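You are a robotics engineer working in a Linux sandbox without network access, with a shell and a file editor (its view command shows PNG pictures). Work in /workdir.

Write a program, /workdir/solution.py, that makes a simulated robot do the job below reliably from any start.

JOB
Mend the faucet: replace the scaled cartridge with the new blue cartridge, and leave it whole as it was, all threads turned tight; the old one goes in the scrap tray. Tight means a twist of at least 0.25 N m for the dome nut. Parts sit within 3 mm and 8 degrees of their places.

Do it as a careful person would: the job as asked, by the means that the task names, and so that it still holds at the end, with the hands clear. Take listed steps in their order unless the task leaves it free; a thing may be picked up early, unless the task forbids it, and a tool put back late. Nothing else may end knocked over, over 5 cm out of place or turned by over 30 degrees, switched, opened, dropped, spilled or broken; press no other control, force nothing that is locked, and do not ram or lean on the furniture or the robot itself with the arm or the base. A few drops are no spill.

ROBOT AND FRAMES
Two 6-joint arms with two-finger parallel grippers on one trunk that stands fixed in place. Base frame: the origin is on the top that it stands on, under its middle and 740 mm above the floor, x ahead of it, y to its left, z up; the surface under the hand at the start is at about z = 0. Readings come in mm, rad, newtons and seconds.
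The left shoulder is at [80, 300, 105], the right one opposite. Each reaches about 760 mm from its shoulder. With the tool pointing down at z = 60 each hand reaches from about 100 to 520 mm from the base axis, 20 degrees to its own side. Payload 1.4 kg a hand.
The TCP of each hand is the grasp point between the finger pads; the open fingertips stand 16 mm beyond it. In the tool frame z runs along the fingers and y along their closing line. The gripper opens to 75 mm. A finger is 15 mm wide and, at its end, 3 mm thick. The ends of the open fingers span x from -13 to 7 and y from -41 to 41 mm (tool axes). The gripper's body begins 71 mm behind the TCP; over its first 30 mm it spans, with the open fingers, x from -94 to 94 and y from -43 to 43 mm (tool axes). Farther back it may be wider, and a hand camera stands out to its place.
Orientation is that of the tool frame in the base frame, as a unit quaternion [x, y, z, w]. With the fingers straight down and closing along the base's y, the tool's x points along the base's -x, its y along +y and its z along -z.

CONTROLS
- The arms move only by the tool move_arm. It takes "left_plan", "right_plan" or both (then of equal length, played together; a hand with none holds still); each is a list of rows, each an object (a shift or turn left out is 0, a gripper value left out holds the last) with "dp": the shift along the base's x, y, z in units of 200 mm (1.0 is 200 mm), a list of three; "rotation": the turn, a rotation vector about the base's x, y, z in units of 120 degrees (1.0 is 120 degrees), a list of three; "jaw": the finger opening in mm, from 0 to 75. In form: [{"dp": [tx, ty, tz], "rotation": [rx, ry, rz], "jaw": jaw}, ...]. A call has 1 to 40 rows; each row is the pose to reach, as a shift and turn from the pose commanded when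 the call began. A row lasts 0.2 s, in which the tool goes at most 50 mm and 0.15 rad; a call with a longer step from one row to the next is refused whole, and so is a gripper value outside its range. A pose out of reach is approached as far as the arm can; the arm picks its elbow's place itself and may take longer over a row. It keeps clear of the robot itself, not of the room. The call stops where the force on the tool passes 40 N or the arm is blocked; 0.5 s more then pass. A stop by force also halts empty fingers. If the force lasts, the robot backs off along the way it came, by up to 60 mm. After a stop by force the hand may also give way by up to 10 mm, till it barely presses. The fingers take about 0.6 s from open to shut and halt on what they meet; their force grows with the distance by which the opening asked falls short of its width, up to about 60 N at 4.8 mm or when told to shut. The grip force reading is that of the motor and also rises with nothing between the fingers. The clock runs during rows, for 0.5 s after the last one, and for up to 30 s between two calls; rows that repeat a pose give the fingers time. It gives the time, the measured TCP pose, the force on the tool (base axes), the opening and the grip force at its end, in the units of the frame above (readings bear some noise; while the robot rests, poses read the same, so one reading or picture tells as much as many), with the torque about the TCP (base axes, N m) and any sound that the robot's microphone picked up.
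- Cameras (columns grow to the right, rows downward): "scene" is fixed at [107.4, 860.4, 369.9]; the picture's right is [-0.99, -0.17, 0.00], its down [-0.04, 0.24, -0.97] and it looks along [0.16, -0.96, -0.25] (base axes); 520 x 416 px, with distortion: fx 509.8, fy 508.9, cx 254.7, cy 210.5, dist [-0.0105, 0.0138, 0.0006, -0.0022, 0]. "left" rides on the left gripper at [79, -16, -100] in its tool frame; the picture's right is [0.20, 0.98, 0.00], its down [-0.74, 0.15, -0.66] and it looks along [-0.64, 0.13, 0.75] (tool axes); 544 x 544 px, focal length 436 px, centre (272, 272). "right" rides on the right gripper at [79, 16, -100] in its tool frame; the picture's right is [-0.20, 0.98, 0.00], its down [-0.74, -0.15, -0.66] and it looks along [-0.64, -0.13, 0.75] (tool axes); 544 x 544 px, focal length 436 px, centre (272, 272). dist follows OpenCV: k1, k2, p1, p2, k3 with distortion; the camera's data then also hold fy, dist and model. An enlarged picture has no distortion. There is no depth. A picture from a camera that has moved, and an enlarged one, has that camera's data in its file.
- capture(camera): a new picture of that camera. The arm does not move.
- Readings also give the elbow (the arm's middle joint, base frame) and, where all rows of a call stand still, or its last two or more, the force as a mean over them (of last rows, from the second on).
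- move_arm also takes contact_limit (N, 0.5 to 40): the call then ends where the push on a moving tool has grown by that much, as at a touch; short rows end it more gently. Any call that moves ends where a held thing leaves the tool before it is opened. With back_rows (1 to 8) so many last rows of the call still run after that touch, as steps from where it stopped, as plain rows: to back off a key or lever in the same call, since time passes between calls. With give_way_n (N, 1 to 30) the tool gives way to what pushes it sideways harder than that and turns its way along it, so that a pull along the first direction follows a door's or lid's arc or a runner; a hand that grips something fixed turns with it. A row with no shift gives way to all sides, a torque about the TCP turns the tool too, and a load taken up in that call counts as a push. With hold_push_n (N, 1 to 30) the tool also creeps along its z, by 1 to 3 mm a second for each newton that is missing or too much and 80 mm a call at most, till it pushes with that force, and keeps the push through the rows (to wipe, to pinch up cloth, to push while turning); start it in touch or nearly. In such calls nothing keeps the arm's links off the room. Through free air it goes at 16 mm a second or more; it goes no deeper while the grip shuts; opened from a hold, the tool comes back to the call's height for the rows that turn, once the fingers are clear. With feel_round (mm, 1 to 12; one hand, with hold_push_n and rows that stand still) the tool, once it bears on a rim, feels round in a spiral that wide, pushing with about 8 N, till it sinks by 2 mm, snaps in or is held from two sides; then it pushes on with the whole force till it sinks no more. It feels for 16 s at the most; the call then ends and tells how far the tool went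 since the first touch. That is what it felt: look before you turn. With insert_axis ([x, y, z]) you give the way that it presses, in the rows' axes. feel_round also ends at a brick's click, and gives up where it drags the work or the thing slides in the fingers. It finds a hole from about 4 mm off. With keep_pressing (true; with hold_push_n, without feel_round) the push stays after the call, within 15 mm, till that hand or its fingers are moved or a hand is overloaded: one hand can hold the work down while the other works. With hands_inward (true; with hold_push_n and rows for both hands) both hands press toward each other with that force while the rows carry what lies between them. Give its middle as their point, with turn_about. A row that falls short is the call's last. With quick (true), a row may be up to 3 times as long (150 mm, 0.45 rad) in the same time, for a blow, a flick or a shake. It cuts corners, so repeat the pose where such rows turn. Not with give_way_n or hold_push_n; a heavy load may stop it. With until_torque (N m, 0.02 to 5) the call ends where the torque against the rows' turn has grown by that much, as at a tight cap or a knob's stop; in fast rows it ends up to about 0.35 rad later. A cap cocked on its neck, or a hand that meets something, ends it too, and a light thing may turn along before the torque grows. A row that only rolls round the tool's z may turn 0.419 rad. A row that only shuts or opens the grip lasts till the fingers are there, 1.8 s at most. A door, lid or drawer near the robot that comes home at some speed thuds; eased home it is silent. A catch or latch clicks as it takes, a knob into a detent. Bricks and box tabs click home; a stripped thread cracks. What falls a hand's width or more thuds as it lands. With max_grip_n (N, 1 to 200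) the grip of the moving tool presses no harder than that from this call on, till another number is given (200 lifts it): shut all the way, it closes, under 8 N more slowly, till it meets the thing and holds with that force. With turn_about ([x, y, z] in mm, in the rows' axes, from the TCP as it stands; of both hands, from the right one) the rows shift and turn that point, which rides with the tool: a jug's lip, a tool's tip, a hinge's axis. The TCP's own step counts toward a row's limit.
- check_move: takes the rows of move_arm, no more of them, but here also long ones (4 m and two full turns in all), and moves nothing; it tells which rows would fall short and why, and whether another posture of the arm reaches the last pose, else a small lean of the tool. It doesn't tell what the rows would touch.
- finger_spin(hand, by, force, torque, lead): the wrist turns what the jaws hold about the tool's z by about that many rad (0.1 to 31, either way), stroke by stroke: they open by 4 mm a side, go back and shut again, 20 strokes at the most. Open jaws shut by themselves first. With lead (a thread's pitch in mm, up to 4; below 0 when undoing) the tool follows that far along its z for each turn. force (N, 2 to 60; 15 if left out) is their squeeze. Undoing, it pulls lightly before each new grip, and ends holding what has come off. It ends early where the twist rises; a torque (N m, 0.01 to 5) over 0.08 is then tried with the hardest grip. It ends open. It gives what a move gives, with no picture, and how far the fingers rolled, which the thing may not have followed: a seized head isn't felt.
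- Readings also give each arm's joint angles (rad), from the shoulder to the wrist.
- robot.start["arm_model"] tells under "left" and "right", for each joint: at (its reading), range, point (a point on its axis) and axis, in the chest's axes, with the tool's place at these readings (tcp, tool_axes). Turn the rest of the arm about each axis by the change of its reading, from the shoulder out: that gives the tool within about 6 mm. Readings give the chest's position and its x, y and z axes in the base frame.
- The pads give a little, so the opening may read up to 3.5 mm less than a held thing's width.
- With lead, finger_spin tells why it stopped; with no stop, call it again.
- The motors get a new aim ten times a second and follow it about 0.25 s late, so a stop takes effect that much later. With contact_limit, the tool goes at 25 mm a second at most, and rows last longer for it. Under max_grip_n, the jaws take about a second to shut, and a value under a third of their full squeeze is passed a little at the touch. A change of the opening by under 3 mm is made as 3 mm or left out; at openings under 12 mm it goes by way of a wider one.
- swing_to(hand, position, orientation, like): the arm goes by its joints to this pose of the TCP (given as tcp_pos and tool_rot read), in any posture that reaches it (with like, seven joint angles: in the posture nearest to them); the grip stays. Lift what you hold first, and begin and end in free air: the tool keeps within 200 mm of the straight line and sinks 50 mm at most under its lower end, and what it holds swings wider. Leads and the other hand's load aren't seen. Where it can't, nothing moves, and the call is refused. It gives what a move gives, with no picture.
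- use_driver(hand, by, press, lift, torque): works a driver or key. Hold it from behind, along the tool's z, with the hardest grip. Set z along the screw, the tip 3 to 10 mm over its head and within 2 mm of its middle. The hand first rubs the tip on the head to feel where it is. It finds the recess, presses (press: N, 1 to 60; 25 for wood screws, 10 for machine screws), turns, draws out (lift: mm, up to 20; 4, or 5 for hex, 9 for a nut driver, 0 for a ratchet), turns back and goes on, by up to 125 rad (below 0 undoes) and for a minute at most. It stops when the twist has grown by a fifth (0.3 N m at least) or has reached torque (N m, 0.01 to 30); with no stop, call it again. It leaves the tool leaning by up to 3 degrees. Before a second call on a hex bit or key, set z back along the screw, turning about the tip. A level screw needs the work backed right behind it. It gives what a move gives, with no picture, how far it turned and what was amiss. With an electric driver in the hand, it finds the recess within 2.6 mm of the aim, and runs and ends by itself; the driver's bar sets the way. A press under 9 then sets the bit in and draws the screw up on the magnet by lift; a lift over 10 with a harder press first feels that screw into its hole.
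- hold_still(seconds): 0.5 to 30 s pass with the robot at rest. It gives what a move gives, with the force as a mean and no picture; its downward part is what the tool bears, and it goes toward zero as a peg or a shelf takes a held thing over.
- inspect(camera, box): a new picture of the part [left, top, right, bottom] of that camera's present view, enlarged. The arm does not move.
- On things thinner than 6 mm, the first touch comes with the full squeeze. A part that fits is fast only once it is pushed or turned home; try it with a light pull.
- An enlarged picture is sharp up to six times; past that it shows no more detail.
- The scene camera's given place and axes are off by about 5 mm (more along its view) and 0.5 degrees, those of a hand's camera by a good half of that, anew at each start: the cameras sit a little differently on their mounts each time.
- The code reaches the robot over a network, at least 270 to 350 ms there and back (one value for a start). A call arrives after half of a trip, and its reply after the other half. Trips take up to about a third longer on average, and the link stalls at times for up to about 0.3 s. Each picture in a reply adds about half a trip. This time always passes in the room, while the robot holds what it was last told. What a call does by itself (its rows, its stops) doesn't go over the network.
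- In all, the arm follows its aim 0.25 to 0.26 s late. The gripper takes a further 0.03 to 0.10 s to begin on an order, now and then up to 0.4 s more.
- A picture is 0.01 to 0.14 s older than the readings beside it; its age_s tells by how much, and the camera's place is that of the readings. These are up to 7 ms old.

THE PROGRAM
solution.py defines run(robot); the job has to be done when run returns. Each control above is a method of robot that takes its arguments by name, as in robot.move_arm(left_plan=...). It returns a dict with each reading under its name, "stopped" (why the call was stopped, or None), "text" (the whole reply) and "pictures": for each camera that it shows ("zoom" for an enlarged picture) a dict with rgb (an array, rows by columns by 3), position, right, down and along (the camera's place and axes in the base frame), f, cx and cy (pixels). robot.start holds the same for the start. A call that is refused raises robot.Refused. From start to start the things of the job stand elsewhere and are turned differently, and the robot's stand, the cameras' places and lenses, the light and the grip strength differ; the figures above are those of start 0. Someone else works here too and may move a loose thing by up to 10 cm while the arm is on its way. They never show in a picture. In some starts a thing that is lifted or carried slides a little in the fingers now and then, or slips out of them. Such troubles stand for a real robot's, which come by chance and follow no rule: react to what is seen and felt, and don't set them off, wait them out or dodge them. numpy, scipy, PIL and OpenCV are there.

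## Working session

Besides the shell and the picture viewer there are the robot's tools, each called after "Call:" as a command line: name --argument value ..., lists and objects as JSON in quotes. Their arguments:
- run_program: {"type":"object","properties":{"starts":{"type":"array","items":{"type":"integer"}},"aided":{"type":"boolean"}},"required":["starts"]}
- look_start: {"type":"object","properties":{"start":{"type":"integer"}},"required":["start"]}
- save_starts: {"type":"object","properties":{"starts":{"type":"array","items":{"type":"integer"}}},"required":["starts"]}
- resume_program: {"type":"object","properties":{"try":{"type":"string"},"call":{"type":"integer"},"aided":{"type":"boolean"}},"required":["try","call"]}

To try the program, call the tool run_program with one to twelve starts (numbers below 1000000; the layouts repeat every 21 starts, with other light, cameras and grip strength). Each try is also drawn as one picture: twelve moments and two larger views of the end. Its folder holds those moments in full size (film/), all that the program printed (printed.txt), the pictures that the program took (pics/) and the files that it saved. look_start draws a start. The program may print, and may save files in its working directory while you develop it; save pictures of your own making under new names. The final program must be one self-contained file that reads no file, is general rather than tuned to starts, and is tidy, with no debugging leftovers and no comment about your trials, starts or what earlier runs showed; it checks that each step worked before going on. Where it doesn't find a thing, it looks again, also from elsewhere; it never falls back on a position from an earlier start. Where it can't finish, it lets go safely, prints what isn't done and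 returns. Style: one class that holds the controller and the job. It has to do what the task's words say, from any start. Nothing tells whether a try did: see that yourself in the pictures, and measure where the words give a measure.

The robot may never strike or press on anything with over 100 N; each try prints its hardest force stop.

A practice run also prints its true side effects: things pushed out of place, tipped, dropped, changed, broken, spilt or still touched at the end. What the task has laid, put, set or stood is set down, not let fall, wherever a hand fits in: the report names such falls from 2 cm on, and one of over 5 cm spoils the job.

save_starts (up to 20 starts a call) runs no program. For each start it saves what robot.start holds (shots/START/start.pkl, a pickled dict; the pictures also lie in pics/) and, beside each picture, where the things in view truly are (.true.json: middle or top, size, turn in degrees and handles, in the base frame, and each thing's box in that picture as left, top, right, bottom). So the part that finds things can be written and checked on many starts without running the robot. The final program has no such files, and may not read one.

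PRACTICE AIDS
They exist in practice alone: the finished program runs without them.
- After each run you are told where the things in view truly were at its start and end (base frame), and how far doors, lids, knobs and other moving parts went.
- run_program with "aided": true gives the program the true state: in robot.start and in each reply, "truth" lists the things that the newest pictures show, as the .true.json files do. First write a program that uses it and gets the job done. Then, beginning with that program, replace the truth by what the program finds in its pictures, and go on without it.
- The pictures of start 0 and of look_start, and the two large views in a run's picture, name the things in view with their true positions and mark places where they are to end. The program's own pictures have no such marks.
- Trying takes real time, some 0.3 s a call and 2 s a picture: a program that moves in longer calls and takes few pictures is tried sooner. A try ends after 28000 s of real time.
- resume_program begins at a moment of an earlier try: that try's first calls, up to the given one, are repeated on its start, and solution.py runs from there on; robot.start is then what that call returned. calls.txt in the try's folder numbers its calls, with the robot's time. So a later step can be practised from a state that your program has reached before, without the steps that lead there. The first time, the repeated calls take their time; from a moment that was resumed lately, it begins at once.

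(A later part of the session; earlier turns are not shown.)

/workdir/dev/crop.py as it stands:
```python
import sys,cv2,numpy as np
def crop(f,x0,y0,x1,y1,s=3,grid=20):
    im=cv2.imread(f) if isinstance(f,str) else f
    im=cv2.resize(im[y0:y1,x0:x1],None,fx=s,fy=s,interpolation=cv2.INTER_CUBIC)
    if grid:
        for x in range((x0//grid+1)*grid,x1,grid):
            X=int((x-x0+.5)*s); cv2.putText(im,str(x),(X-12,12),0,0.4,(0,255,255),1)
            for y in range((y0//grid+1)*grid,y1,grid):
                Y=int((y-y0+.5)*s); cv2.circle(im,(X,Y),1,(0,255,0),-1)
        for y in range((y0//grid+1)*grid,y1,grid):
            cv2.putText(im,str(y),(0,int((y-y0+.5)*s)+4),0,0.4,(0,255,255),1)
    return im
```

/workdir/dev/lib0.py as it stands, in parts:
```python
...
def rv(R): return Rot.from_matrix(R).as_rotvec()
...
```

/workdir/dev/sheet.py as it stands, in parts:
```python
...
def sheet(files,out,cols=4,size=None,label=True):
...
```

View /workdir/pics/a.png

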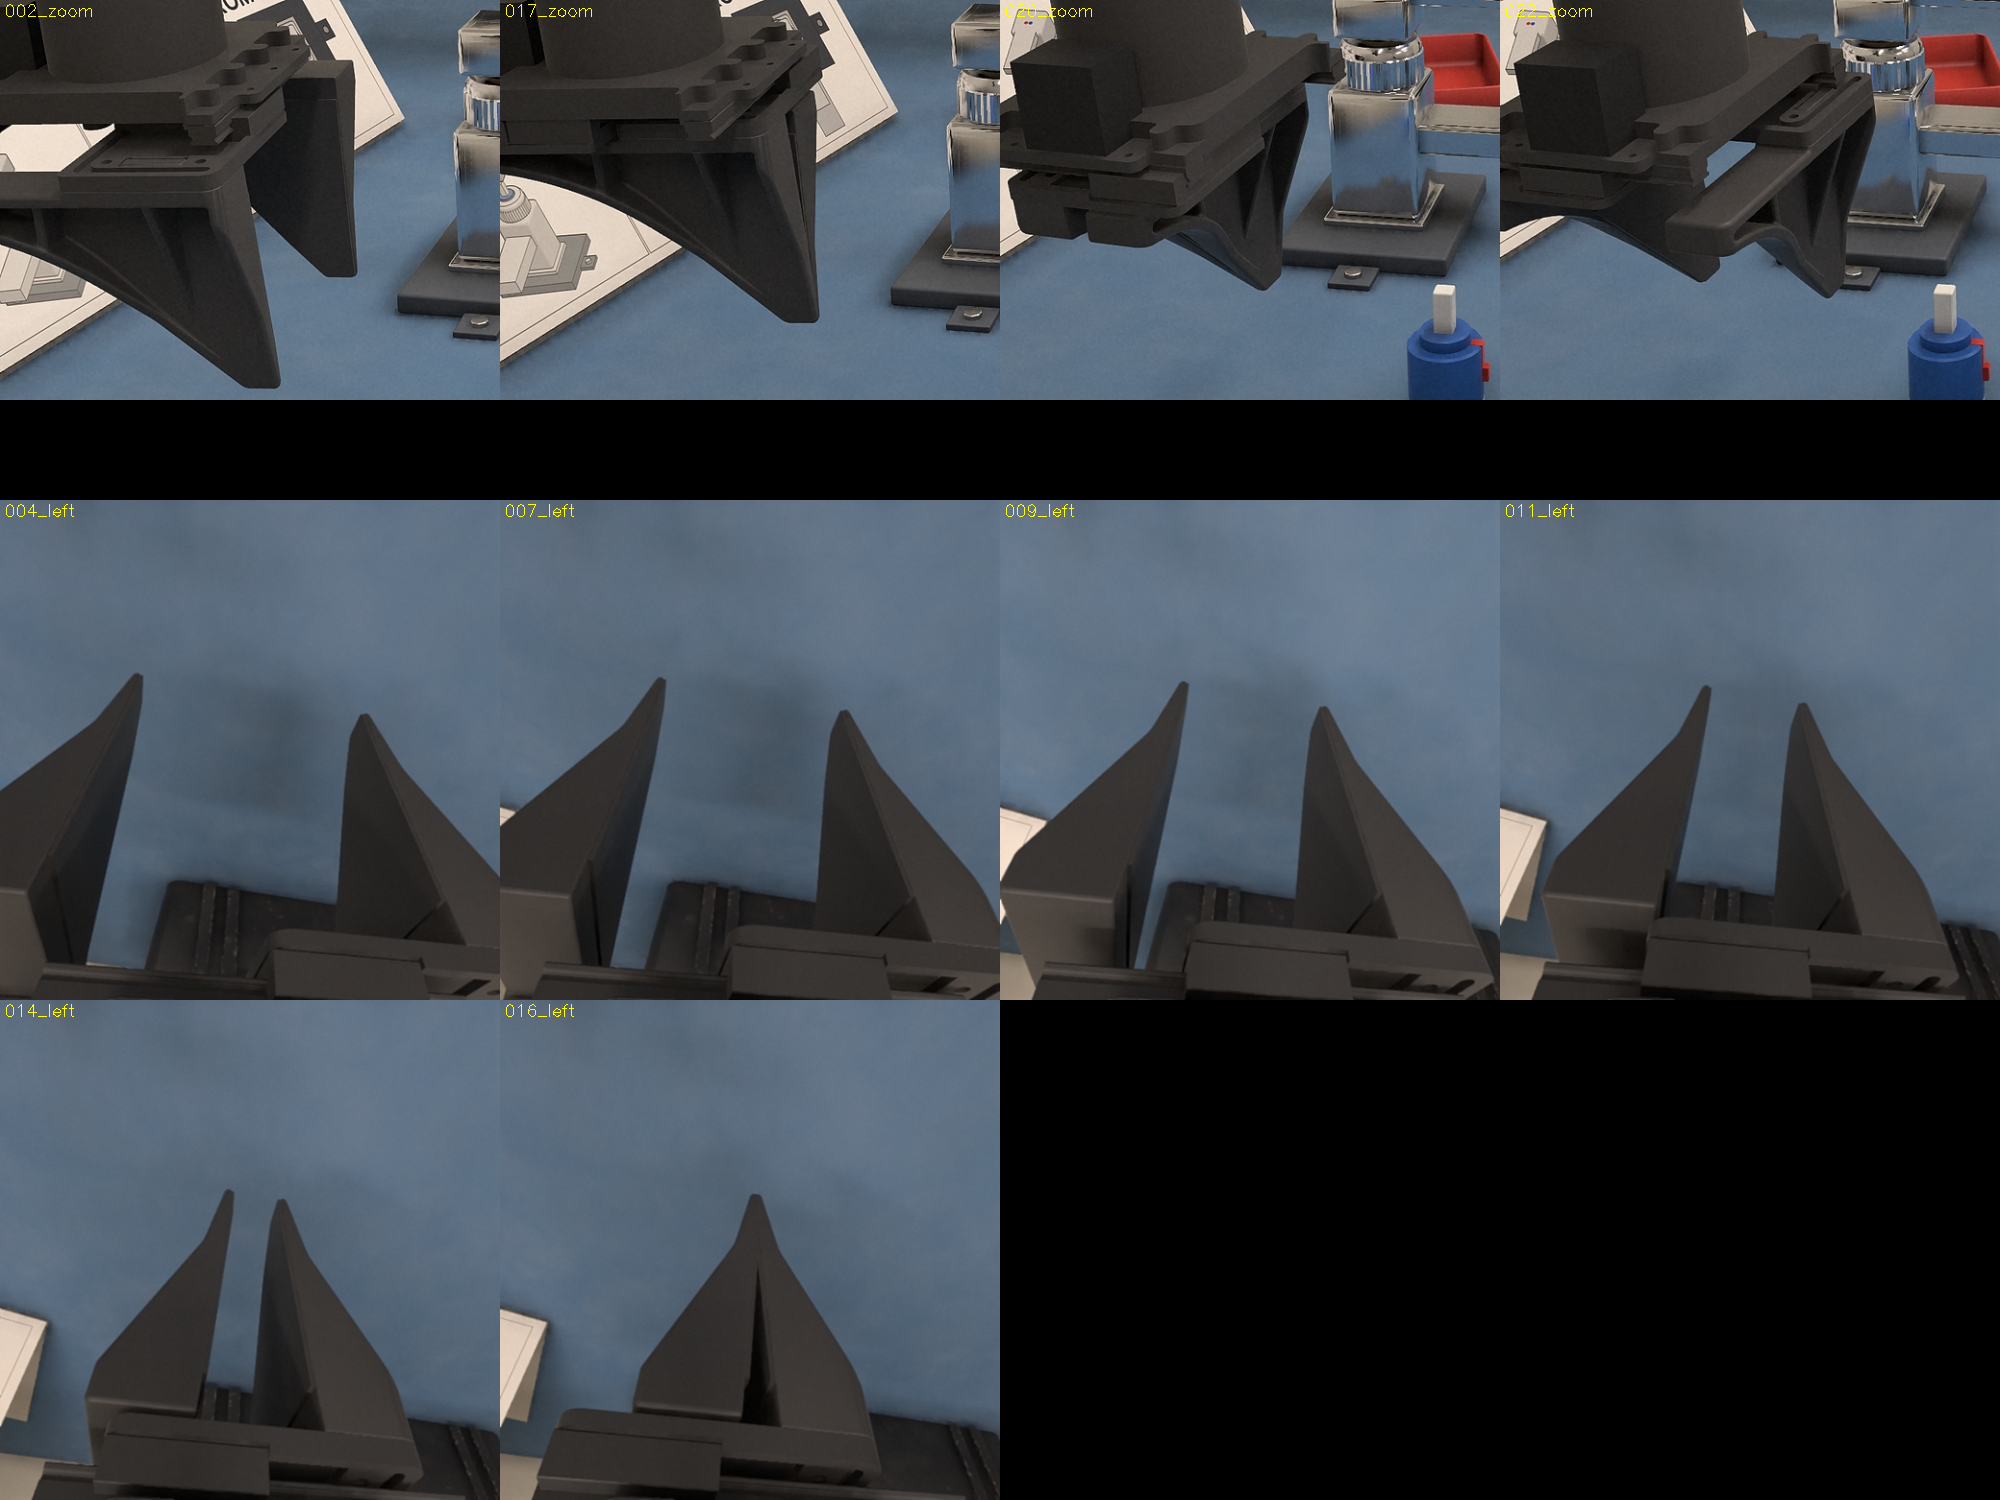

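```bash
cd /workdir; cat > dev/vis.py <<'E'
import numpy as np, cv2
from scipy.spatial.transform import Rotation as Rot
from scipy.ndimage import map_coordinates
GREY, SHINE, WHITE, BLUE, RED, BRASS = -0.33, -0.55, -0.5, 0.8, -1.7, -1.1
def box(x0, x1, y, z0, z1, top, side): return ('box', np.array([(x0 + x1) / 2, 0, (z0 + z1) / 2]), np.array([(x1 - x0) / 2, y, (z1 - z0) / 2]), top, side)
def cyl(r, z0, z1, top, side): return ('cyl', np.array([0, 0, (z0 + z1) / 2]), np.array([r, r, (z1 - z0) / 2]), top, side)
def at(s, x, y): return (s[0], s[1] + (x, y, 0)) + s[2:]
def pose(p=(0, 0, 0), R=np.eye(3)):
    T = np.eye(4); T[:3, :3] = R; T[:3, 3] = p; return T
def inv(T): return pose(-T[:3, :3].T @ T[:3, 3], T[:3, :3].T)
def app(T, X): return np.asarray(X, float) @ T[:3, :3].T + T[:3, 3]
def twist(x): return pose(x[:3], Rot.from_rotvec(x[3:]).as_matrix())
def untwist(T): return np.r_[T[:3, 3], Rot.from_matrix(T[:3, :3]).as_rotvec()]
def cast(solids, o, d):
    depth = np.full(len(d), np.inf); tone = np.zeros(len(d)); d = np.where(np.abs(d) < 1e-9, 1e-9, d)
    for kind, c, h, top, side in solids:
        e = o - c; a, b = (-h - e) / d, (h - e) / d; lo, hi = np.minimum(a, b), np.maximum(a, b)
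        if kind == 'cyl':
            A = d[:, 0] ** 2 + d[:, 1] ** 2; B = d[:, :2] @ e[:2]; D = B * B - A * (e[:2] @ e[:2] - h[0] ** 2)
            root = np.sqrt(np.maximum(D, 0)); t0 = np.where(D > 0, (-B - root) / A, np.inf); t1 = (-B + root) / A
        else: t0, t1 = lo[:, :2].max(1), hi[:, :2].min(1)
        t = np.maximum(t0, lo[:, 2]); hit = (t < np.minimum(t1, hi[:, 2])) & (t > 0) & (t < depth)
        depth[hit] = t[hit]; tone[hit] = np.where(lo[:, 2] >= t0, top, side)[hit]
    return depth, tone
def outline(solids, o, gap=2.5):
    X, T, I = [], [], []
    def line(a, b, k):
        L = np.linalg.norm(b - a); n = int(L / gap)
        if L > 3.5:
            X.append(a + np.linspace(1.5 / L, 1 - 1.5 / L, max(n, 2))[:, None] * (b - a)); T.append(np.tile((b - a) / L, (len(X[-1]), 1))); I.append(np.full(len(X[-1]), k))
    for k, (kind, c, h, top, side) in enumerate(solids):
        if kind == 'box':
            for i in range(3):
                for u in (-1, 1):
                    for v in (-1, 1):
                        line(c + h * np.roll([-1, u, v], i), c + h * np.roll([1, u, v], i), k)
        else:
            a = np.linspace(0, 2 * np.pi, max(12, int(6.3 * h[0] / gap)), endpoint=False)
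            for z in (-1, 1):
                X.append(c + h * np.c_[np.cos(a), np.sin(a), z + 0 * a]); T.append(np.c_[-np.sin(a), np.cos(a), 0 * a]); I.append(np.full(len(a), k))
            e = o - c; r = np.hypot(e[0], e[1])
            if r > h[0]:
                for s in (-1, 1):
                    a = np.arctan2(e[1], e[0]) + s * np.arccos(h[0] / r)
                    line(c + h * (np.cos(a), np.sin(a), -1), c + h * (np.cos(a), np.sin(a), 1), k)
    return np.vstack(X), np.vstack(T), np.concatenate(I)
def project(v, X): return v['f'] * X[..., :2] / X[..., 2:] + v['c']
def rays(v, u): return np.c_[(u - v['c']) / v['f'], np.ones(len(u))]
def make_view(pic, free=None):
    im = np.log(pic['rgb'].astype(np.float32) + 4); b = im[..., 2] - im[..., 0]
    top = b[:b.shape[0] // 2]; table = np.median(top[(top > 0.2) & (top < 0.75)])
    return dict(rgb=pic['rgb'], b=cv2.GaussianBlur(b - table, (0, 0), 0.7), f=pic['f'], c=np.array([pic['cx'], pic['cy']]) - 0.5, free=np.ones(b.shape, bool) if free is None else free)
def samples(v, solids, T, others=(), gap=2.5):
    """T: object in the camera frame."""
    X, D, I = outline(solids, inv(T)[:3, 3], gap); Y = app(T, X); ok = Y[:, 2] > 20
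    X, D, I, Y = X[ok], D[ok], I[ok], Y[ok]
    u = project(v, Y); t = project(v, app(T, X + 0.1 * D)) - u; t /= np.linalg.norm(t, axis=1)[:, None] + 1e-9; n = t[:, ::-1] * (1, -1)
    H, W = v['b'].shape; ok = (u > 4).all(1) & (u < (W - 5, H - 5)).all(1); ui = np.clip(u.round().astype(int), 0, (W - 1, H - 1)); ok &= v['free'][ui[:, 1], ui[:, 0]]
    X, Y, u, n, I = X[ok], Y[ok], u[ok], n[ok], I[ok]
    d = rays(v, np.vstack([u - 0.7 * n, u + 0.7 * n, u, u - 3 * n, u + 3 * n])); depth = np.full(len(d), np.inf); tone = np.zeros(len(d))
    for S, P in [(solids, T)] + list(others):
        z, b = cast(S, inv(P)[:3, 3], d @ P[:3, :3]); near = z < depth; depth[near], tone[near] = z[near], b[near]
    tone = tone.reshape(5, -1); step = tone[1] - tone[0]
    ok = (depth.reshape(5, -1)[2] > Y[:, 2] - 0.3) & (np.abs(step) > 0.2) & ((tone[4] - tone[3]) * step > 0.5 * step ** 2)
    return X[ok], u[ok], n[ok], step[ok], I[ok]
def match(v, u, n, step, reach):
    s = np.arange(-reach - 1.5, reach + 1.6, 0.5); t = n[:, ::-1] * (1, -1)
    P = u[:, None, None] + s[None, :, None, None] * n[:, None, None] + np.array([-1.2, 0, 1.2])[None, None, :, None] * t[:, None, None]
    prof = map_coordinates(v['b'], [P[..., 1], P[..., 0]], order=1, mode='nearest').mean(2)
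    g = (prof[:, 4:] - prof[:, :-4]) * np.sign(step)[:, None]; s = s[2:-2]
    mid = g[:, 1:-1]; score = np.where((mid >= g[:, :-2]) & (mid >= g[:, 2:]), np.minimum(mid / np.abs(step)[:, None], 0.45), 0)
    k = (score * (1 - 0.5 * (s[1:-1] / reach) ** 2)).argmax(1); i = np.arange(len(u))
    a, b, c = g[i, k], g[i, k + 1], g[i, k + 2]
    return s[k + 1] + 0.25 * (a - c) / np.minimum(a - 2 * b + c, -1e-9), score[i, k] > 0.16
def jac(v, T, X, n):
    Y = app(T, X); G = np.c_[n, -(n * Y[:, :2]).sum(1) / Y[:, 2]] * (v['f'] / Y[:, 2:]) @ T[:3, :3]
    return np.c_[G, np.cross(X, G)]
def fit(v, solids, T, sigma, others=(), reaches=(12, 8, 5, 3, 2.5, 2.5), gap=2.5):
    T0 = T; W0 = np.diag(1 / np.asarray(sigma, float) ** 2)
    for reach in reaches:
        X, u, n, step, I = samples(v, solids, T, others, gap); off, ok = match(v, u, n, step, reach)
        aim = u + off[:, None] * n
        for it in range(4):
            r = ((aim - project(v, app(T, X))) * n).sum(1); J = jac(v, T, X, n)
            w = ok / (1 + (r / max(0.7, reach / 2 ** it)) ** 2) ** 2 / 1.5 ** 2
            H = J.T @ (w[:, None] * J); T = T @ twist(np.linalg.solve(H + W0, J.T @ (w * r) - W0 @ untwist(inv(T0) @ T)))
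    good = ok & (np.abs(r) < 1.2)
    return dict(T=T, H=H, n=int(good.sum()), share=good.sum() / max(len(good), 1), X=X, aim=aim, nrm=n, good=good, r=r, I=I, ok=ok)
def draw(v, f, s=2, im=None):
    if im is None: im = cv2.resize(v['rgb'][..., ::-1], None, fx=s, fy=s, interpolation=cv2.INTER_CUBIC)
    for u, g in zip(project(v, app(f['T'], f['X'])), f['good']):
        cv2.circle(im, tuple(int(round((x + .5) * s - .5)) for x in u), 1, (0, 255, 0) if g else (0, 0, 255), -1)
    return im
def cam_of(pic): return pose(pic['position'], Rot.from_matrix(np.array([pic['right'], pic['down'], pic['along']]).T).as_matrix())
def tool_of(r, h): return pose(r[h + '_tcp_pos'], Rot.from_quat(r[h + '_tool_rot']).as_matrix())
def search(v, solids, T, reach, others=(), step=2):
    X, u, n, st, I = samples(v, solids, T, others, 4)
    b = cv2.GaussianBlur(np.clip(v['b'], -0.6, 0.6), (0, 0), 1.5); gx, gy = [cv2.Sobel(b, -1, 1 - k, k) / 8 * v['free'] for k in (0, 1)]
    s = np.arange(-reach, reach + 1, step); S = np.stack(np.meshgrid(s, s), -1).reshape(-1, 2)
    P = np.clip(u.round().astype(int)[None] + S[:, None], 0, b.shape[0] - 1)
    g = (gx[P[..., 1], P[..., 0]] * n[:, 0] + gy[P[..., 1], P[..., 0]] * n[:, 1]) * np.sign(st)
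    sc = np.clip(g / 0.05, -0.5, 1).mean(1); k = sc.argmax(); m = u.mean(0)
    a, c = rays(v, np.array([m, m + S[k]])); w = np.cross(a, c) / np.linalg.norm(a) / np.linalg.norm(c)
    return twist(np.r_[0, 0, 0, w]) @ T, sc[k]
E
cat > dev/t2.py <<'E'
import sys; sys.path.insert(0,'dev')
from lib0 import *; from kin import *; from vis import *; from sheet import sheet
L=pickle.load(open('runs/005_start0/log.pkl','rb'))
M=[]
for n,k,r in L:
    if n=='capture': M.append(untwist(inv(tool_of(r,'left'))@cam_of(r['pictures']['left']))) if 'left_tcp_pos' in r else M.append(untwist(inv(tool_of(last,'left'))@cam_of(r['pictures']['left']))); keys=r.keys()
    else: last=r
print(keys); print(np.mean(M,0).round(4).tolist(),np.std(M,0))
for h in ('left','right'):
    M=[untwist(inv(tool_of(s,h))@cam_of(s['pictures'][h])) for s in [pickle.load(open(f'shots/{i}/start.pkl','rb')) for i in range(20)]]
    print(np.mean(M,0).round(4).tolist(),np.std(M,0).round(4).tolist(), twist(np.mean(M,0)).round(4).tolist())
print([ (s['pictures']['left']['f'],s['pictures']['right']['f'], s['pictures']['left']['cx'],'dist' in s['pictures']['left']) for s in [pickle.load(open(f'shots/{i}/start.pkl','rb')) for i in range(20)]])
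E
python3 dev/t2.py
```

```text
dict_keys(['stopped', 'text', 'taken', 'truth', 'pictures'])
[78.8875, -15.7135, -99.9535, -0.5993, -0.4877, 1.3049] [1.05 1.07 0.41 0.   0.   0.01]
[78.8455, -16.2602, -99.9856, -0.5991, -0.4883, 1.304] [1.1259, 0.9456, 0.1439, 0.0012, 0.001, 0.0013] [[0.2026, -0.7386, -0.6429, 78.8455], [0.9793, 0.153, 0.1327, -16.2602], [0.0003, -0.6565, 0.7543, -99.9856], [0.0, 0.0, 0.0, 1.0]]
[78.7218, 16.3704, -100.3041, -0.5152, -0.6332, 1.6901] [0.5694, 0.5968, 0.1676, 0.0014, 0.0013, 0.0014] [[-0.2033, -0.7381, -0.6434, 78.7218], [0.9791, -0.1532, -0.1336, 16.3704], [0.0, -0.6571, 0.7538, -100.3041], [0.0, 0.0, 0.0, 1.0]]
[(435.8, 435.8, 272.0, False), (435.8, 435.8, 272.0, False), (435.8, 435.8, 272.0, False), (435.8, 435.8, 272.0, False), (435.8, 435.8, 272.0, False), (435.8, 435.8, 272.0, False), (435.8, 435.8, 272.0, False), (435.8, 435.8, 272.0, False), (435.8, 435.8, 272.0, False), (435.8, 435.8, 272.0, False), (435.8, 435.8, 272.0, False), (435.8, 435.8, 272.0, False), (435.8, 435.8, 272.0, False), (435.8, 435.8, 272.0, False), (435.8, 435.8, 272.0, False), (435.8, 435.8, 272.0, False), (435.8, 435.8, 272.0, False), (435.8, 435.8, 272.0, False), (435.8, 435.8, 272.0, False), (435.8, 435.8, 272.0, False)]
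```

```bash
cd /workdir; python3 -c "
import sys; sys.path.insert(0,'dev')
from crop import *; from sheet import sheet
d='runs/006_start0/pics/'
g=lambda f:(255*(cv2.imread(f)/255.)**0.6).astype(np.uint8)
sheet([crop(g(d+f'{k}_left.png'),0,170,544,544,s=1.8) for k in ('004','009','014','016')],'pics/a.png',2)"
```

```text
(no output)
```

View /workdir/pics/a.png

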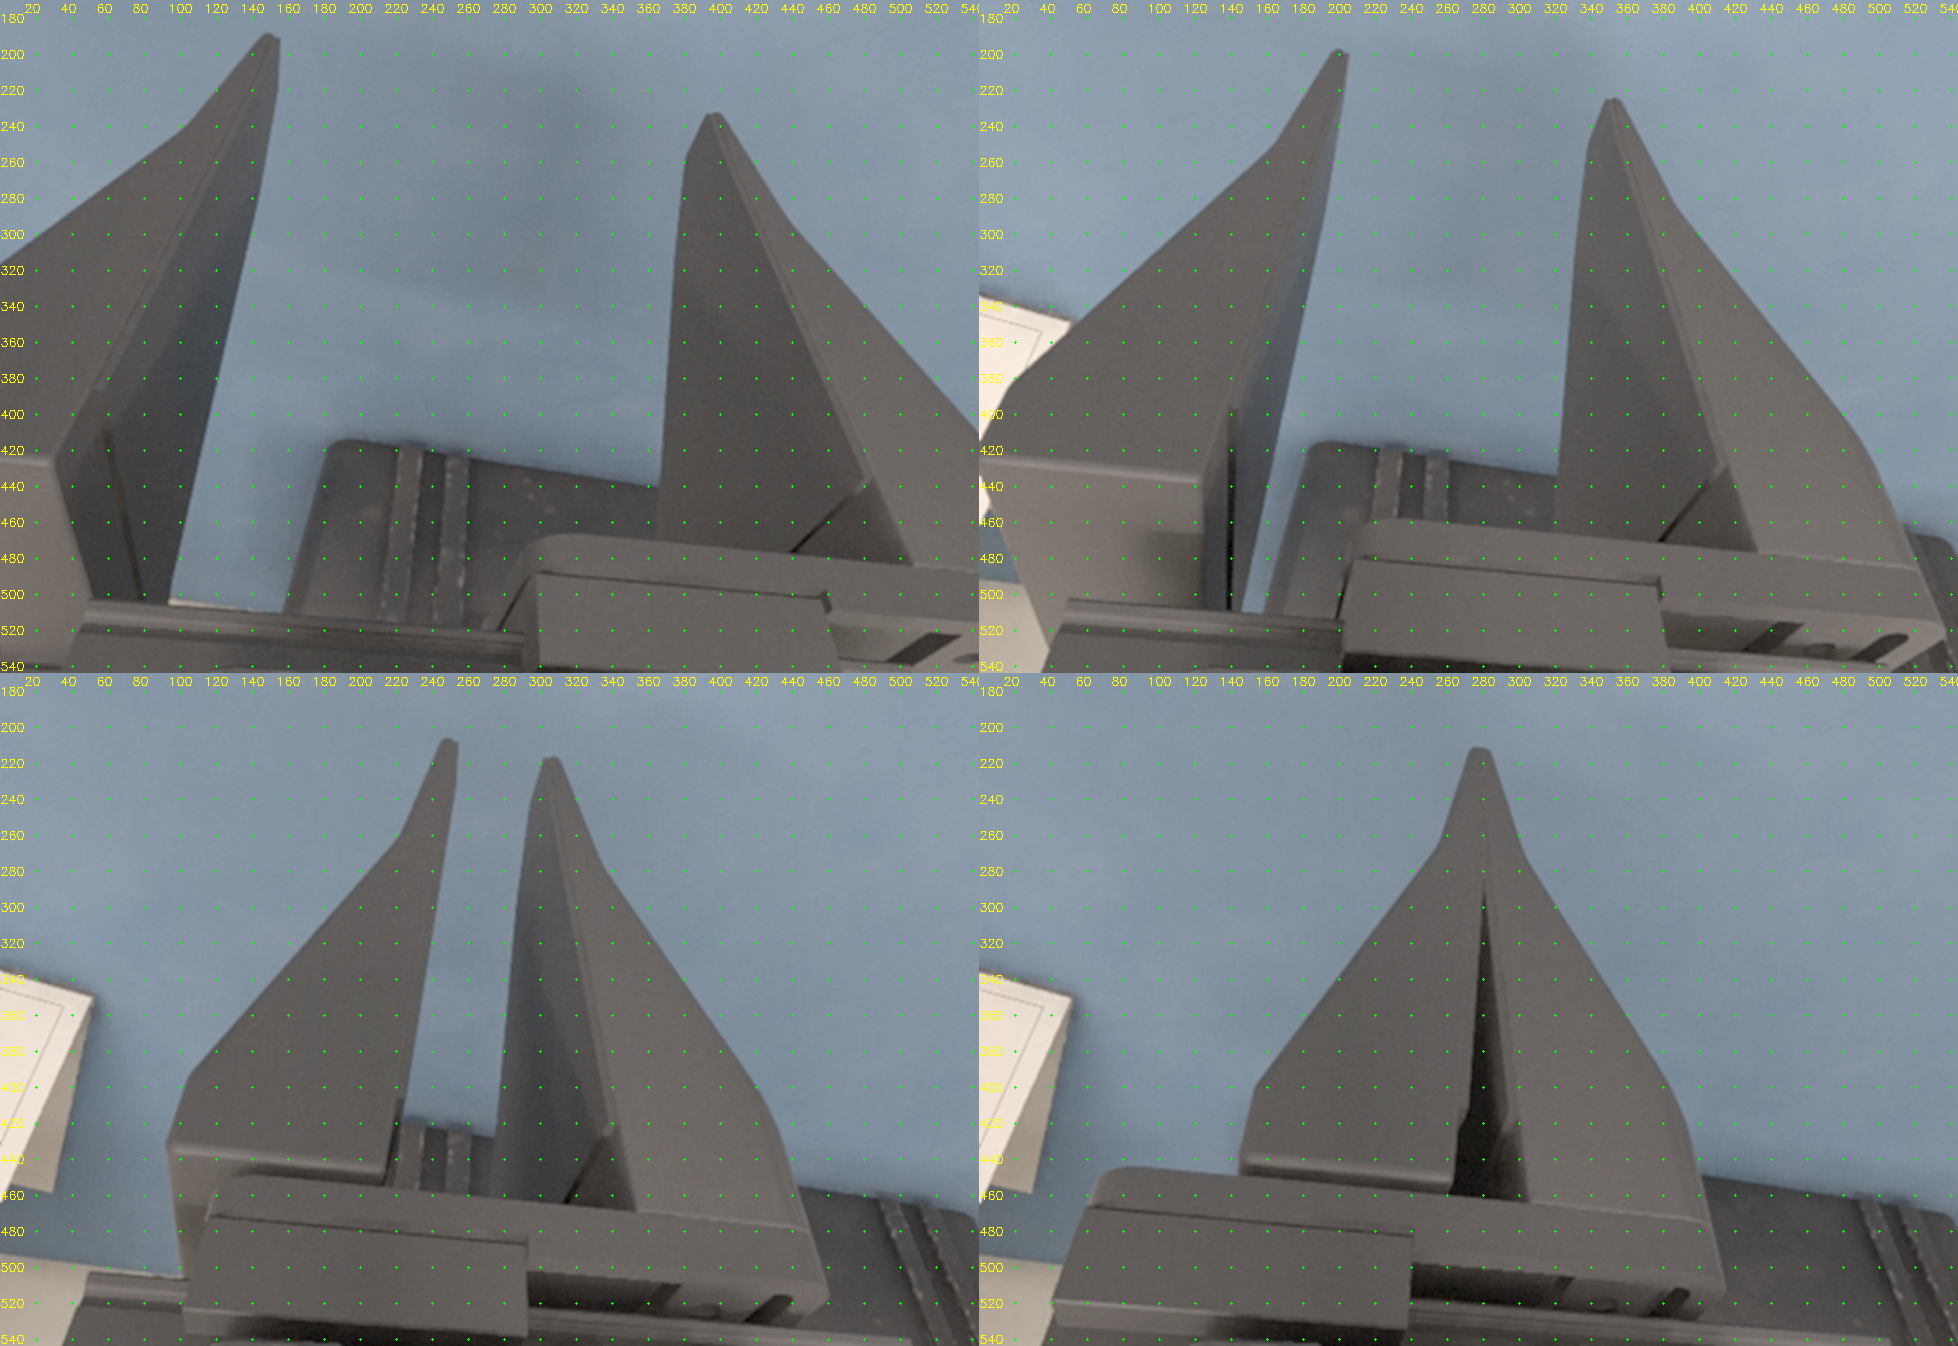

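```bash
cd /workdir; cat > dev/t3.py <<'E'
import sys; sys.path.insert(0,'dev')
from lib0 import *; from kin import *; from vis import *; from sheet import sheet
from scipy.optimize import least_squares
MOUNT={'left':twist(np.array([78.8,-16.3,-100.1,-0.5991,-0.4883,1.304])),'right':twist(np.array([78.8,16.3,-100.1,-0.5152,-0.6332,1.6901]))}
L=pickle.load(open('runs/006_start0/log.pkl','rb'))
D=[(0,'left',j,r['pictures']['left']) for j,r in zip((75,60,45,30,15,0),[r for n,k,r in L if n=='capture'])]
g=1
for i in range(20):
    s=pickle.load(open(f'shots/{i}/start.pkl','rb'))
    for h in ('left','right'):
        if (i,h)!=(0,'left'): D.append((g,h,s[h+'_grip_width'],s['pictures'][h])); g+=1
V0=np.array([[7,23,-55],[7,5.5,-8],[6,2,16],[6,0,16],[-6,0,16],[-50,1,-20.]])
E=[(0,1,np.linspace(.45,.92,8)),(1,2,np.linspace(.15,.85,7)),(2,3,np.array([.4,.6])),(3,4,np.array([.35,.5,.65])),(4,5,np.linspace(.15,.9,10))]
def pts(V,w):
    X=[];T=[];S=[]
    for s in (-1,1):
        W=V*(1,s,1)+(0,s*w/2,0)
        for k,(a,b,t) in enumerate(E):
            X.append(W[a]+t[:,None]*(W[b]-W[a]));T.append(np.tile(W[b]-W[a],(len(t),1)));S+=[(s,k)]*len(t)
    return np.vstack(X),np.vstack(T),np.array(S)
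views=[]
for gi,h,w,p in D:
    v=make_view(p); l=p['rgb'][...,2].astype(np.float32); v['b']=cv2.GaussianBlur(l/np.median(l[:200]),(0,0),.7); views.append(v)
x=np.r_[V0.ravel(),np.zeros(6*g)]
for reach in (16,10,6,4,3,2.5):
    obs=[]
    for (gi,h,w,p),v in zip(D,views):
        T=inv(twist(x[18+6*gi:][:6]*[1,1,1,0,0,0])@MOUNT[h]@twist(x[18+6*gi:][:6]*[0,0,0,1,1,1])); X,Tn,S=pts(x[:18].reshape(6,3),w)
        u=project(v,app(T,X)); t=project(v,app(T,X+.01*Tn))-u; t/=np.linalg.norm(t,axis=1)[:,None]; n=t[:,::-1]*(1,-1)*S[:,:1]*-1
        off,ok=match(v,u,n,np.full(len(u),.6),reach); ok&=(u[:,0]>5)&(u[:,0]<538)
        if w<40: ok&=(S[:,1]<2)|((S[:,0]==1)&(w>10))
        obs.append((u+off[:,None]*n,n,ok))
    def res(x):
        r=[]
        for (gi,h,w,p),v,(aim,n,ok) in zip(D,views,obs):
            T=inv(twist(x[18+6*gi:][:6]*[1,1,1,0,0,0])@MOUNT[h]@twist(x[18+6*gi:][:6]*[0,0,0,1,1,1]))
            e=((aim-project(v,app(T,pts(x[:18].reshape(6,3),w)[0])))*n).sum(1)[ok]/.5
            r.append(np.sign(e)*np.sqrt(np.log1p(e*e/4)*4))
        r+= [(x[18:].reshape(-1,6)/[2,2,2,.004,.004,.004]).ravel(),(x[:18]-V0.ravel())/np.array([3,3,.1,3,3,3,3,3,3,3,.3,3,3,.3,3,.1,3,3])]
        return np.concatenate(r)
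    s=least_squares(res,x,max_nfev=4,x_scale='jac'); x=s.x
    print(reach,np.mean([o[2].mean() for o in obs]),np.std(s.fun),x[:18].reshape(6,3).round(1).tolist())
M=x[18:].reshape(-1,6); print(M.mean(0),M.std(0)*[1,1,1,57,57,57],M[0])
for h in('left','right'): print(h,np.mean([M[d[0]] for d in D if d[1]==h],0)*[1,1,1,57,57,57])
o=[]
for k in (0,2,4,6,7,8):
    gi,h,w,p=D[k];v=views[k];T=inv(twist(x[18+6*gi:][:6]*[1,1,1,0,0,0])@MOUNT[h]@twist(x[18+6*gi:][:6]*[0,0,0,1,1,1]))
    o.append(draw(v,dict(T=T,X=pts(x[:18].reshape(6,3),w)[0],good=obs[k][2]),s=1))
sheet(o,'pics/a.png',3)
E
time python3 dev/t3.py
```

```text
16 0.8822222222222221 2.3250757565300413 [[7.2, 23.9, -54.9], [6.9, 6.3, -9.3], [6.6, 2.6, 15.0], [5.8, 0.2, 16.1], [-5.1, -0.7, 14.9], [-49.9, 1.7, -30.6]]
10 0.8081481481481483 1.2858838107809023 [[5.6, 25.2, -55.0], [5.3, 7.4, -11.5], [5.2, 2.7, 15.8], [3.9, 0.4, 17.0], [-7.2, -0.5, 13.8], [-49.9, 2.2, -32.4]]
6 0.8307407407407409 0.898834273688215 [[6.5, 25.1, -55.0], [6.1, 7.5, -12.0], [5.9, 2.6, 15.9], [4.3, 0.5, 16.7], [-6.9, -0.5, 13.8], [-50.0, 2.1, -34.4]]
4 0.8229629629629631 0.7487976882338434 [[6.9, 25.3, -55.0], [6.5, 7.5, -11.6], [6.4, 2.7, 16.3], [4.5, 0.6, 17.4], [-6.6, -0.5, 14.2], [-50.0, 2.2, -34.5]]
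3 0.8200000000000002 0.5608100075678353 [[6.7, 25.4, -55.0], [6.3, 7.6, -11.6], [6.2, 2.7, 16.2], [4.5, 0.5, 17.1], [-6.8, -0.4, 14.2], [-50.0, 2.2, -34.4]]
2.5 0.8466666666666669 0.4925976245956807 [[6.7, 25.4, -55.0], [6.3, 7.6, -11.5], [6.2, 2.7, 16.4], [4.5, 0.6, 17.2], [-6.7, -0.4, 14.4], [-50.0, 2.2, -34.3]]
[-0.15 -0.21  0.19  0.    0.    0.  ] [2.85 1.82 3.35 0.18 0.11 0.18] [ 0.14 -0.76  1.7  -0.   -0.   -0.  ]
left [-0.15 -0.54  0.85 -0.04  0.03 -0.02]
right [-0.07  0.05 -0.25  0.05  0.03  0.04]
real	0m33.553s
user	0m37.748s
sys	0m0.230s
```

View /workdir/pics/a.png

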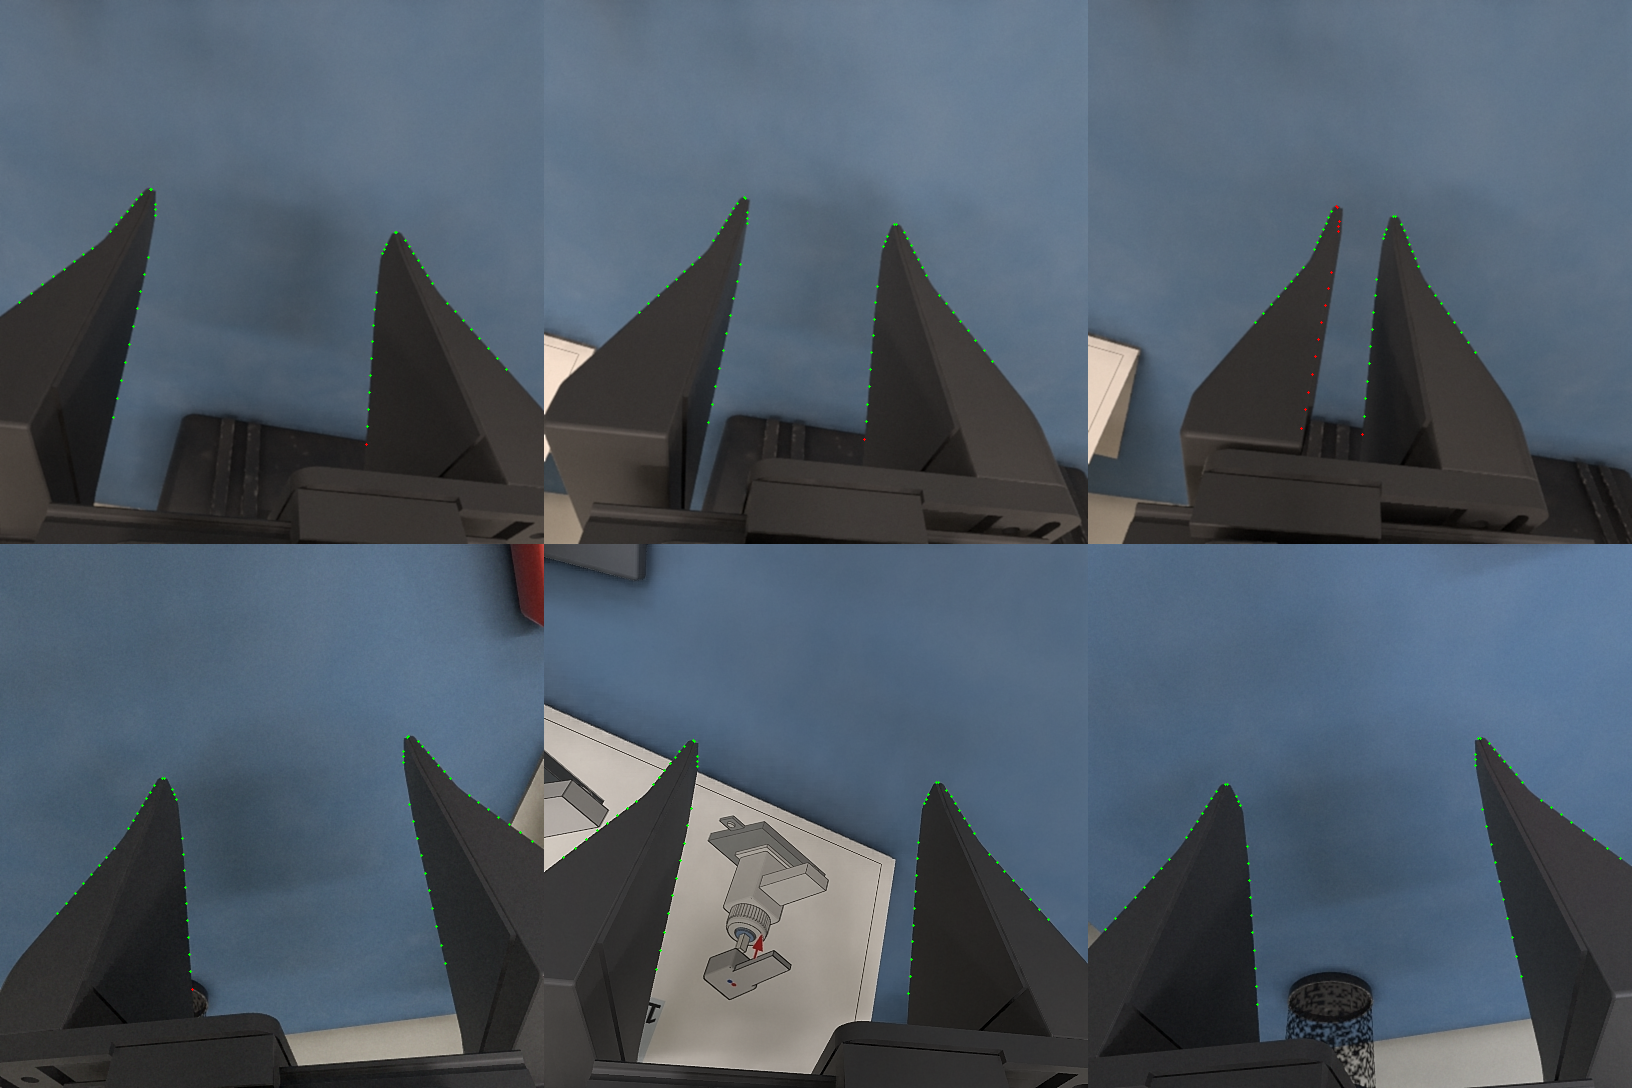

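```bash
cd /workdir; cat >> dev/vis.py <<'E'
MOUNT = {'left': twist(np.array([78.8, -16.3, -100.1, -0.5991, -0.4883, 1.304])), 'right': twist(np.array([78.8, 16.3, -100.1, -0.5152, -0.6332, 1.6901]))}
FINGER = np.array([[6.7, 25.4, -55.0], [6.3, 7.6, -11.5], [6.2, 2.7, 16.4], [4.5, 0.6, 17.2], [-6.7, -0.4, 14.4], [-50.0, 2.2, -34.3]])
FINGER_MARKS = [(0, .45, .92, 8), (1, .15, .85, 7), (2, .4, .6, 2), (3, .35, .65, 3), (4, .15, .9, 10)]
def free_mask(pic, mount, jaw):
    v = dict(f=pic['f'], c=np.array([pic['cx'], pic['cy']]) - 0.5); m = np.zeros(pic['rgb'].shape[:2], np.uint8)
    tip = np.vstack([FINGER[1:], [6.5, 0, -12]]); root = np.vstack([FINGER[:2], [6.5, 0, -12], [-80, 2, -68], [7, 1, -72], [7, 27, -72]])
    bodies = [B * (1, s, 1) + (0, s * jaw / 2, 0) for s in (-1, 1) for B in (tip, root)] + [np.array([[x, y, z] for x in (-80, 9) for y in (-70, 70) for z in (-66, -100)])]
    for B in bodies:
        cv2.fillConvexPoly(m, cv2.convexHull(project(v, app(inv(mount), B)).round().astype(np.int32)), 1)
    k = int(5 * pic['f'] / 436) * 2 + 1
    return cv2.dilate(m, np.ones((k, k), np.uint8)) == 0
def fit_mount(pic, h, jaw):
    v = make_view(pic); red = pic['rgb'][..., 2].astype(np.float32); v['b'] = cv2.GaussianBlur(red / np.median(red[:200]), (0, 0), .7)
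    X, D = [], []
    for s in (-1, 1):
        W = FINGER * (1, s, 1) + (0, s * jaw / 2, 0)
        for k, a, b, n in FINGER_MARKS:
            X += list(W[k] + np.linspace(a, b, n)[:, None] * (W[k + 1] - W[k])); D += [-s * (W[k + 1] - W[k])] * n
    X, D = np.array(X), np.array(D); T0 = inv(MOUNT[h]); best = None
    W0 = np.diag(1 / np.array([3, 3, 3, .005, .005, .005]) ** 2)
    for guess in [(0, 0), (5, 0), (-5, 0), (0, 5), (0, -5)]:
        T = pose(guess + (0,)) @ T0
        for reach in (16, 10, 6, 4, 2.5, 2.5):
            u = project(v, app(T, X)); t = project(v, app(T, X + .01 * D)) - u; n = t[:, ::-1] * (1, -1) / np.linalg.norm(t, axis=1)[:, None]
            off, ok = match(v, u, n, np.full(len(u), .6), reach); ok &= np.abs(u[:, 0] - 272) < 266; aim = u + off[:, None] * n
            for it in range(3):
                r = ((aim - project(v, app(T, X))) * n).sum(1); J = jac(v, T, X, n); w = ok / (1 + (r / max(.7, reach / 2 ** it)) ** 2) ** 2
                T = T @ twist(np.linalg.solve(J.T @ (w[:, None] * J) + W0, J.T @ (w * r) - W0 @ untwist(inv(T0) @ T)))
        if best is None or w.sum() > best[0]: best = (w.sum(), inv(T))
    return best[1], best[0] / len(X)
DIM = dict(px=50, py=60, pz=10, boy=72.5, boz=5.5, bor=5, lx=12, ly=82.5, lz=3, dx=-4, dy=3.2, dr=2.7, dz=151.7, hz=150.5, hh=21.5, blx=-88, bly=14.6, blz=150.5, spx=-118, spy=19, spz=73, sbz=57, bh=25, bz=92, fh=30, fz=14.6)
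def body_solids(P=DIM):
    S = [box(-P['px'], P['px'], P['py'], 0, P['pz'], GREY, GREY), box(-P['lx'], P['lx'], P['ly'], 0, P['lz'], GREY, GREY), box(-P['fh'], P['fh'], P['fh'], P['pz'], P['fz'], SHINE, GREY), box(-P['bh'], P['bh'], P['bh'], P['fz'], P['bz'], SHINE, 0), box(P['spx'], -P['bh'], P['spy'], P['sbz'], P['spz'], SHINE, 0)]
    return S + [at(cyl(P['bor'], P['lz'], P['boz'], SHINE, GREY), 0, s * P['boy']) for s in (-1, 1)]
def lever_solids(P=DIM):
    return [box(-P['hh'], P['hh'], P['hh'], 125, P['hz'], SHINE, 0), box(P['blx'], -P['hh'], P['bly'], 144, P['blz'], SHINE, 0), at(cyl(P['dr'], P['dz'] - .5, P['dz'], RED, RED), P['dx'], P['dy']), at(cyl(P['dr'], P['dz'] - .5, P['dz'], BLUE, BLUE), P['dx'], -P['dy'])]
E
cat > dev/t4.py <<'E'
import sys; sys.path.insert(0,'dev')
from lib0 import *; from kin import *; from vis import *; from sheet import sheet
L=pickle.load(open('runs/005_start0/log.pkl','rb')); h='left'
mount,sc=fit_mount(L[0][2]['pictures'][h],h,75); print(untwist(mount@inv(MOUNT[h])),sc)
F=pose([315,100,0]); o=[]; NUT=[cyl(25,95,121,0,0)]
for n,k,r in L:
    if n!='capture': last=r; continue
    pic=r['pictures'][h]; v=make_view(pic,free_mask(pic,mount,75)); tool=cam_of(pic)@inv(MOUNT[h]); T=inv(tool@mount)@F
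    S=body_solids()+lever_solids(); t0=time.time()
    T1,sc=search(v,S,T,60,[(NUT,T)])
    f=fit(v,S,T1,[15,15,15,.1,.1,.1],[(NUT,T1)])
    true=F@inv(f['T'])@inv(mount)
    sd=np.sqrt(np.diag(np.linalg.inv(f['H'])))
    print(round(sc,2),f['n'],round(f['share'],2),true[:3,3]-tool[:3,3],np.degrees(rv(true[:3,:3]@tool[:3,:3].T)),sd*[1,1,1,57,57,57],round(time.time()-t0,2))
    im=draw(v,f,1); im[~v['free']]//=2; o.append(im[:440])
sheet(o[:12],'pics/a.png',4)
E
python3 dev/t4.py
```

```text
[-0.03 -0.83  1.7   0.   -0.   -0.  ] 0.8634993169661588
0.38 241 0.51 [-0.33  2.49 -5.6 ] [3.15 4.5  1.1 ] [0.29 0.34 0.47 0.22 0.12 0.21] 0.12
0.56 286 0.66 [-1.2   1.26 -2.2 ] [0.79 4.28 0.48] [0.31 0.14 0.57 0.09 0.17 0.14] 0.1
0.41 325 0.57 [-5.36 -2.41 -3.11] [3.07 4.17 1.55] [0.18 0.37 0.43 0.35 0.14 0.19] 0.12
0.31 250 0.5 [-3.01  4.75 -3.91] [2.85 4.26 1.26] [0.17 0.28 0.26 0.25 0.17 0.2 ] 0.11
0.29 230 0.48 [-5.1   3.95 -5.51] [2.12 4.07 1.67] [0.23 0.4  0.45 0.25 0.17 0.26] 0.11
0.38 215 0.51 [-0.36 -1.39  1.36] [0.71 4.59 0.39] [0.39 0.32 0.47 0.14 0.11 0.22] 0.1
0.32 262 0.52 [-0.04  7.73 -8.83] [3.44 3.91 1.27] [0.22 0.31 0.32 0.2  0.11 0.23] 0.11
0.44 290 0.57 [ 7.59 12.12 -6.21] [5.17 2.04 0.51] [0.22 0.23 0.45 0.14 0.11 0.15] 0.12
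0.43 346 0.61 [ 6.99 11.88 -8.45] [4.96 1.97 0.53] [0.19 0.17 0.38 0.11 0.1  0.15] 0.12
0.3 250 0.51 [-3.66 -2.26 -3.1 ] [3.78 4.38 0.87] [0.18 0.37 0.44 0.36 0.14 0.21] 0.11
0.41 441 0.8 [ 0.79  6.35 -9.21] [1.9  3.93 0.72] [0.13 0.13 0.45 0.08 0.09 0.07] 0.13
0.31 350 0.69 [ 1.71  9.01 -9.71] [2.57 3.74 0.74] [0.17 0.15 0.48 0.09 0.11 0.11] 0.11
0.64 347 0.74 [-0.05  4.76 -8.54] [1.72 4.31 0.59] [0.26 0.14 0.41 0.07 0.12 0.11] 0.11
0.57 322 0.59 [  3.44   5.94 -10.33] [1.96 4.68 0.76] [0.32 0.19 0.52 0.09 0.11 0.13] 0.13
0.4 187 0.42 [-0.32  1.81 -4.22] [4.09 4.12 1.56] [0.58 0.39 0.61 0.31 0.22 0.31] 0.11
0.22 216 0.42 [-2.12  2.65 -1.2 ] [0.25 4.41 0.46] [0.13 0.39 0.23 0.23 0.15 0.19] 0.11
0.4 314 0.55 [-3.69 -3.49 -2.39] [1.65 4.63 0.86] [0.18 0.43 0.35 0.35 0.14 0.2 ] 0.12
0.34 266 0.54 [-2.34  1.79 -9.79] [4.32 3.73 1.83] [0.2  0.36 0.29 0.26 0.13 0.24] 0.11
0.34 319 0.6 [  1.85   8.85 -11.58] [3.91 3.21 0.88] [0.14 0.22 0.39 0.13 0.09 0.13] 0.11
0.49 291 0.57 [10.   12.23 -7.8 ] [5.24 1.59 0.61] [0.21 0.22 0.31 0.14 0.11 0.17] 0.11
```

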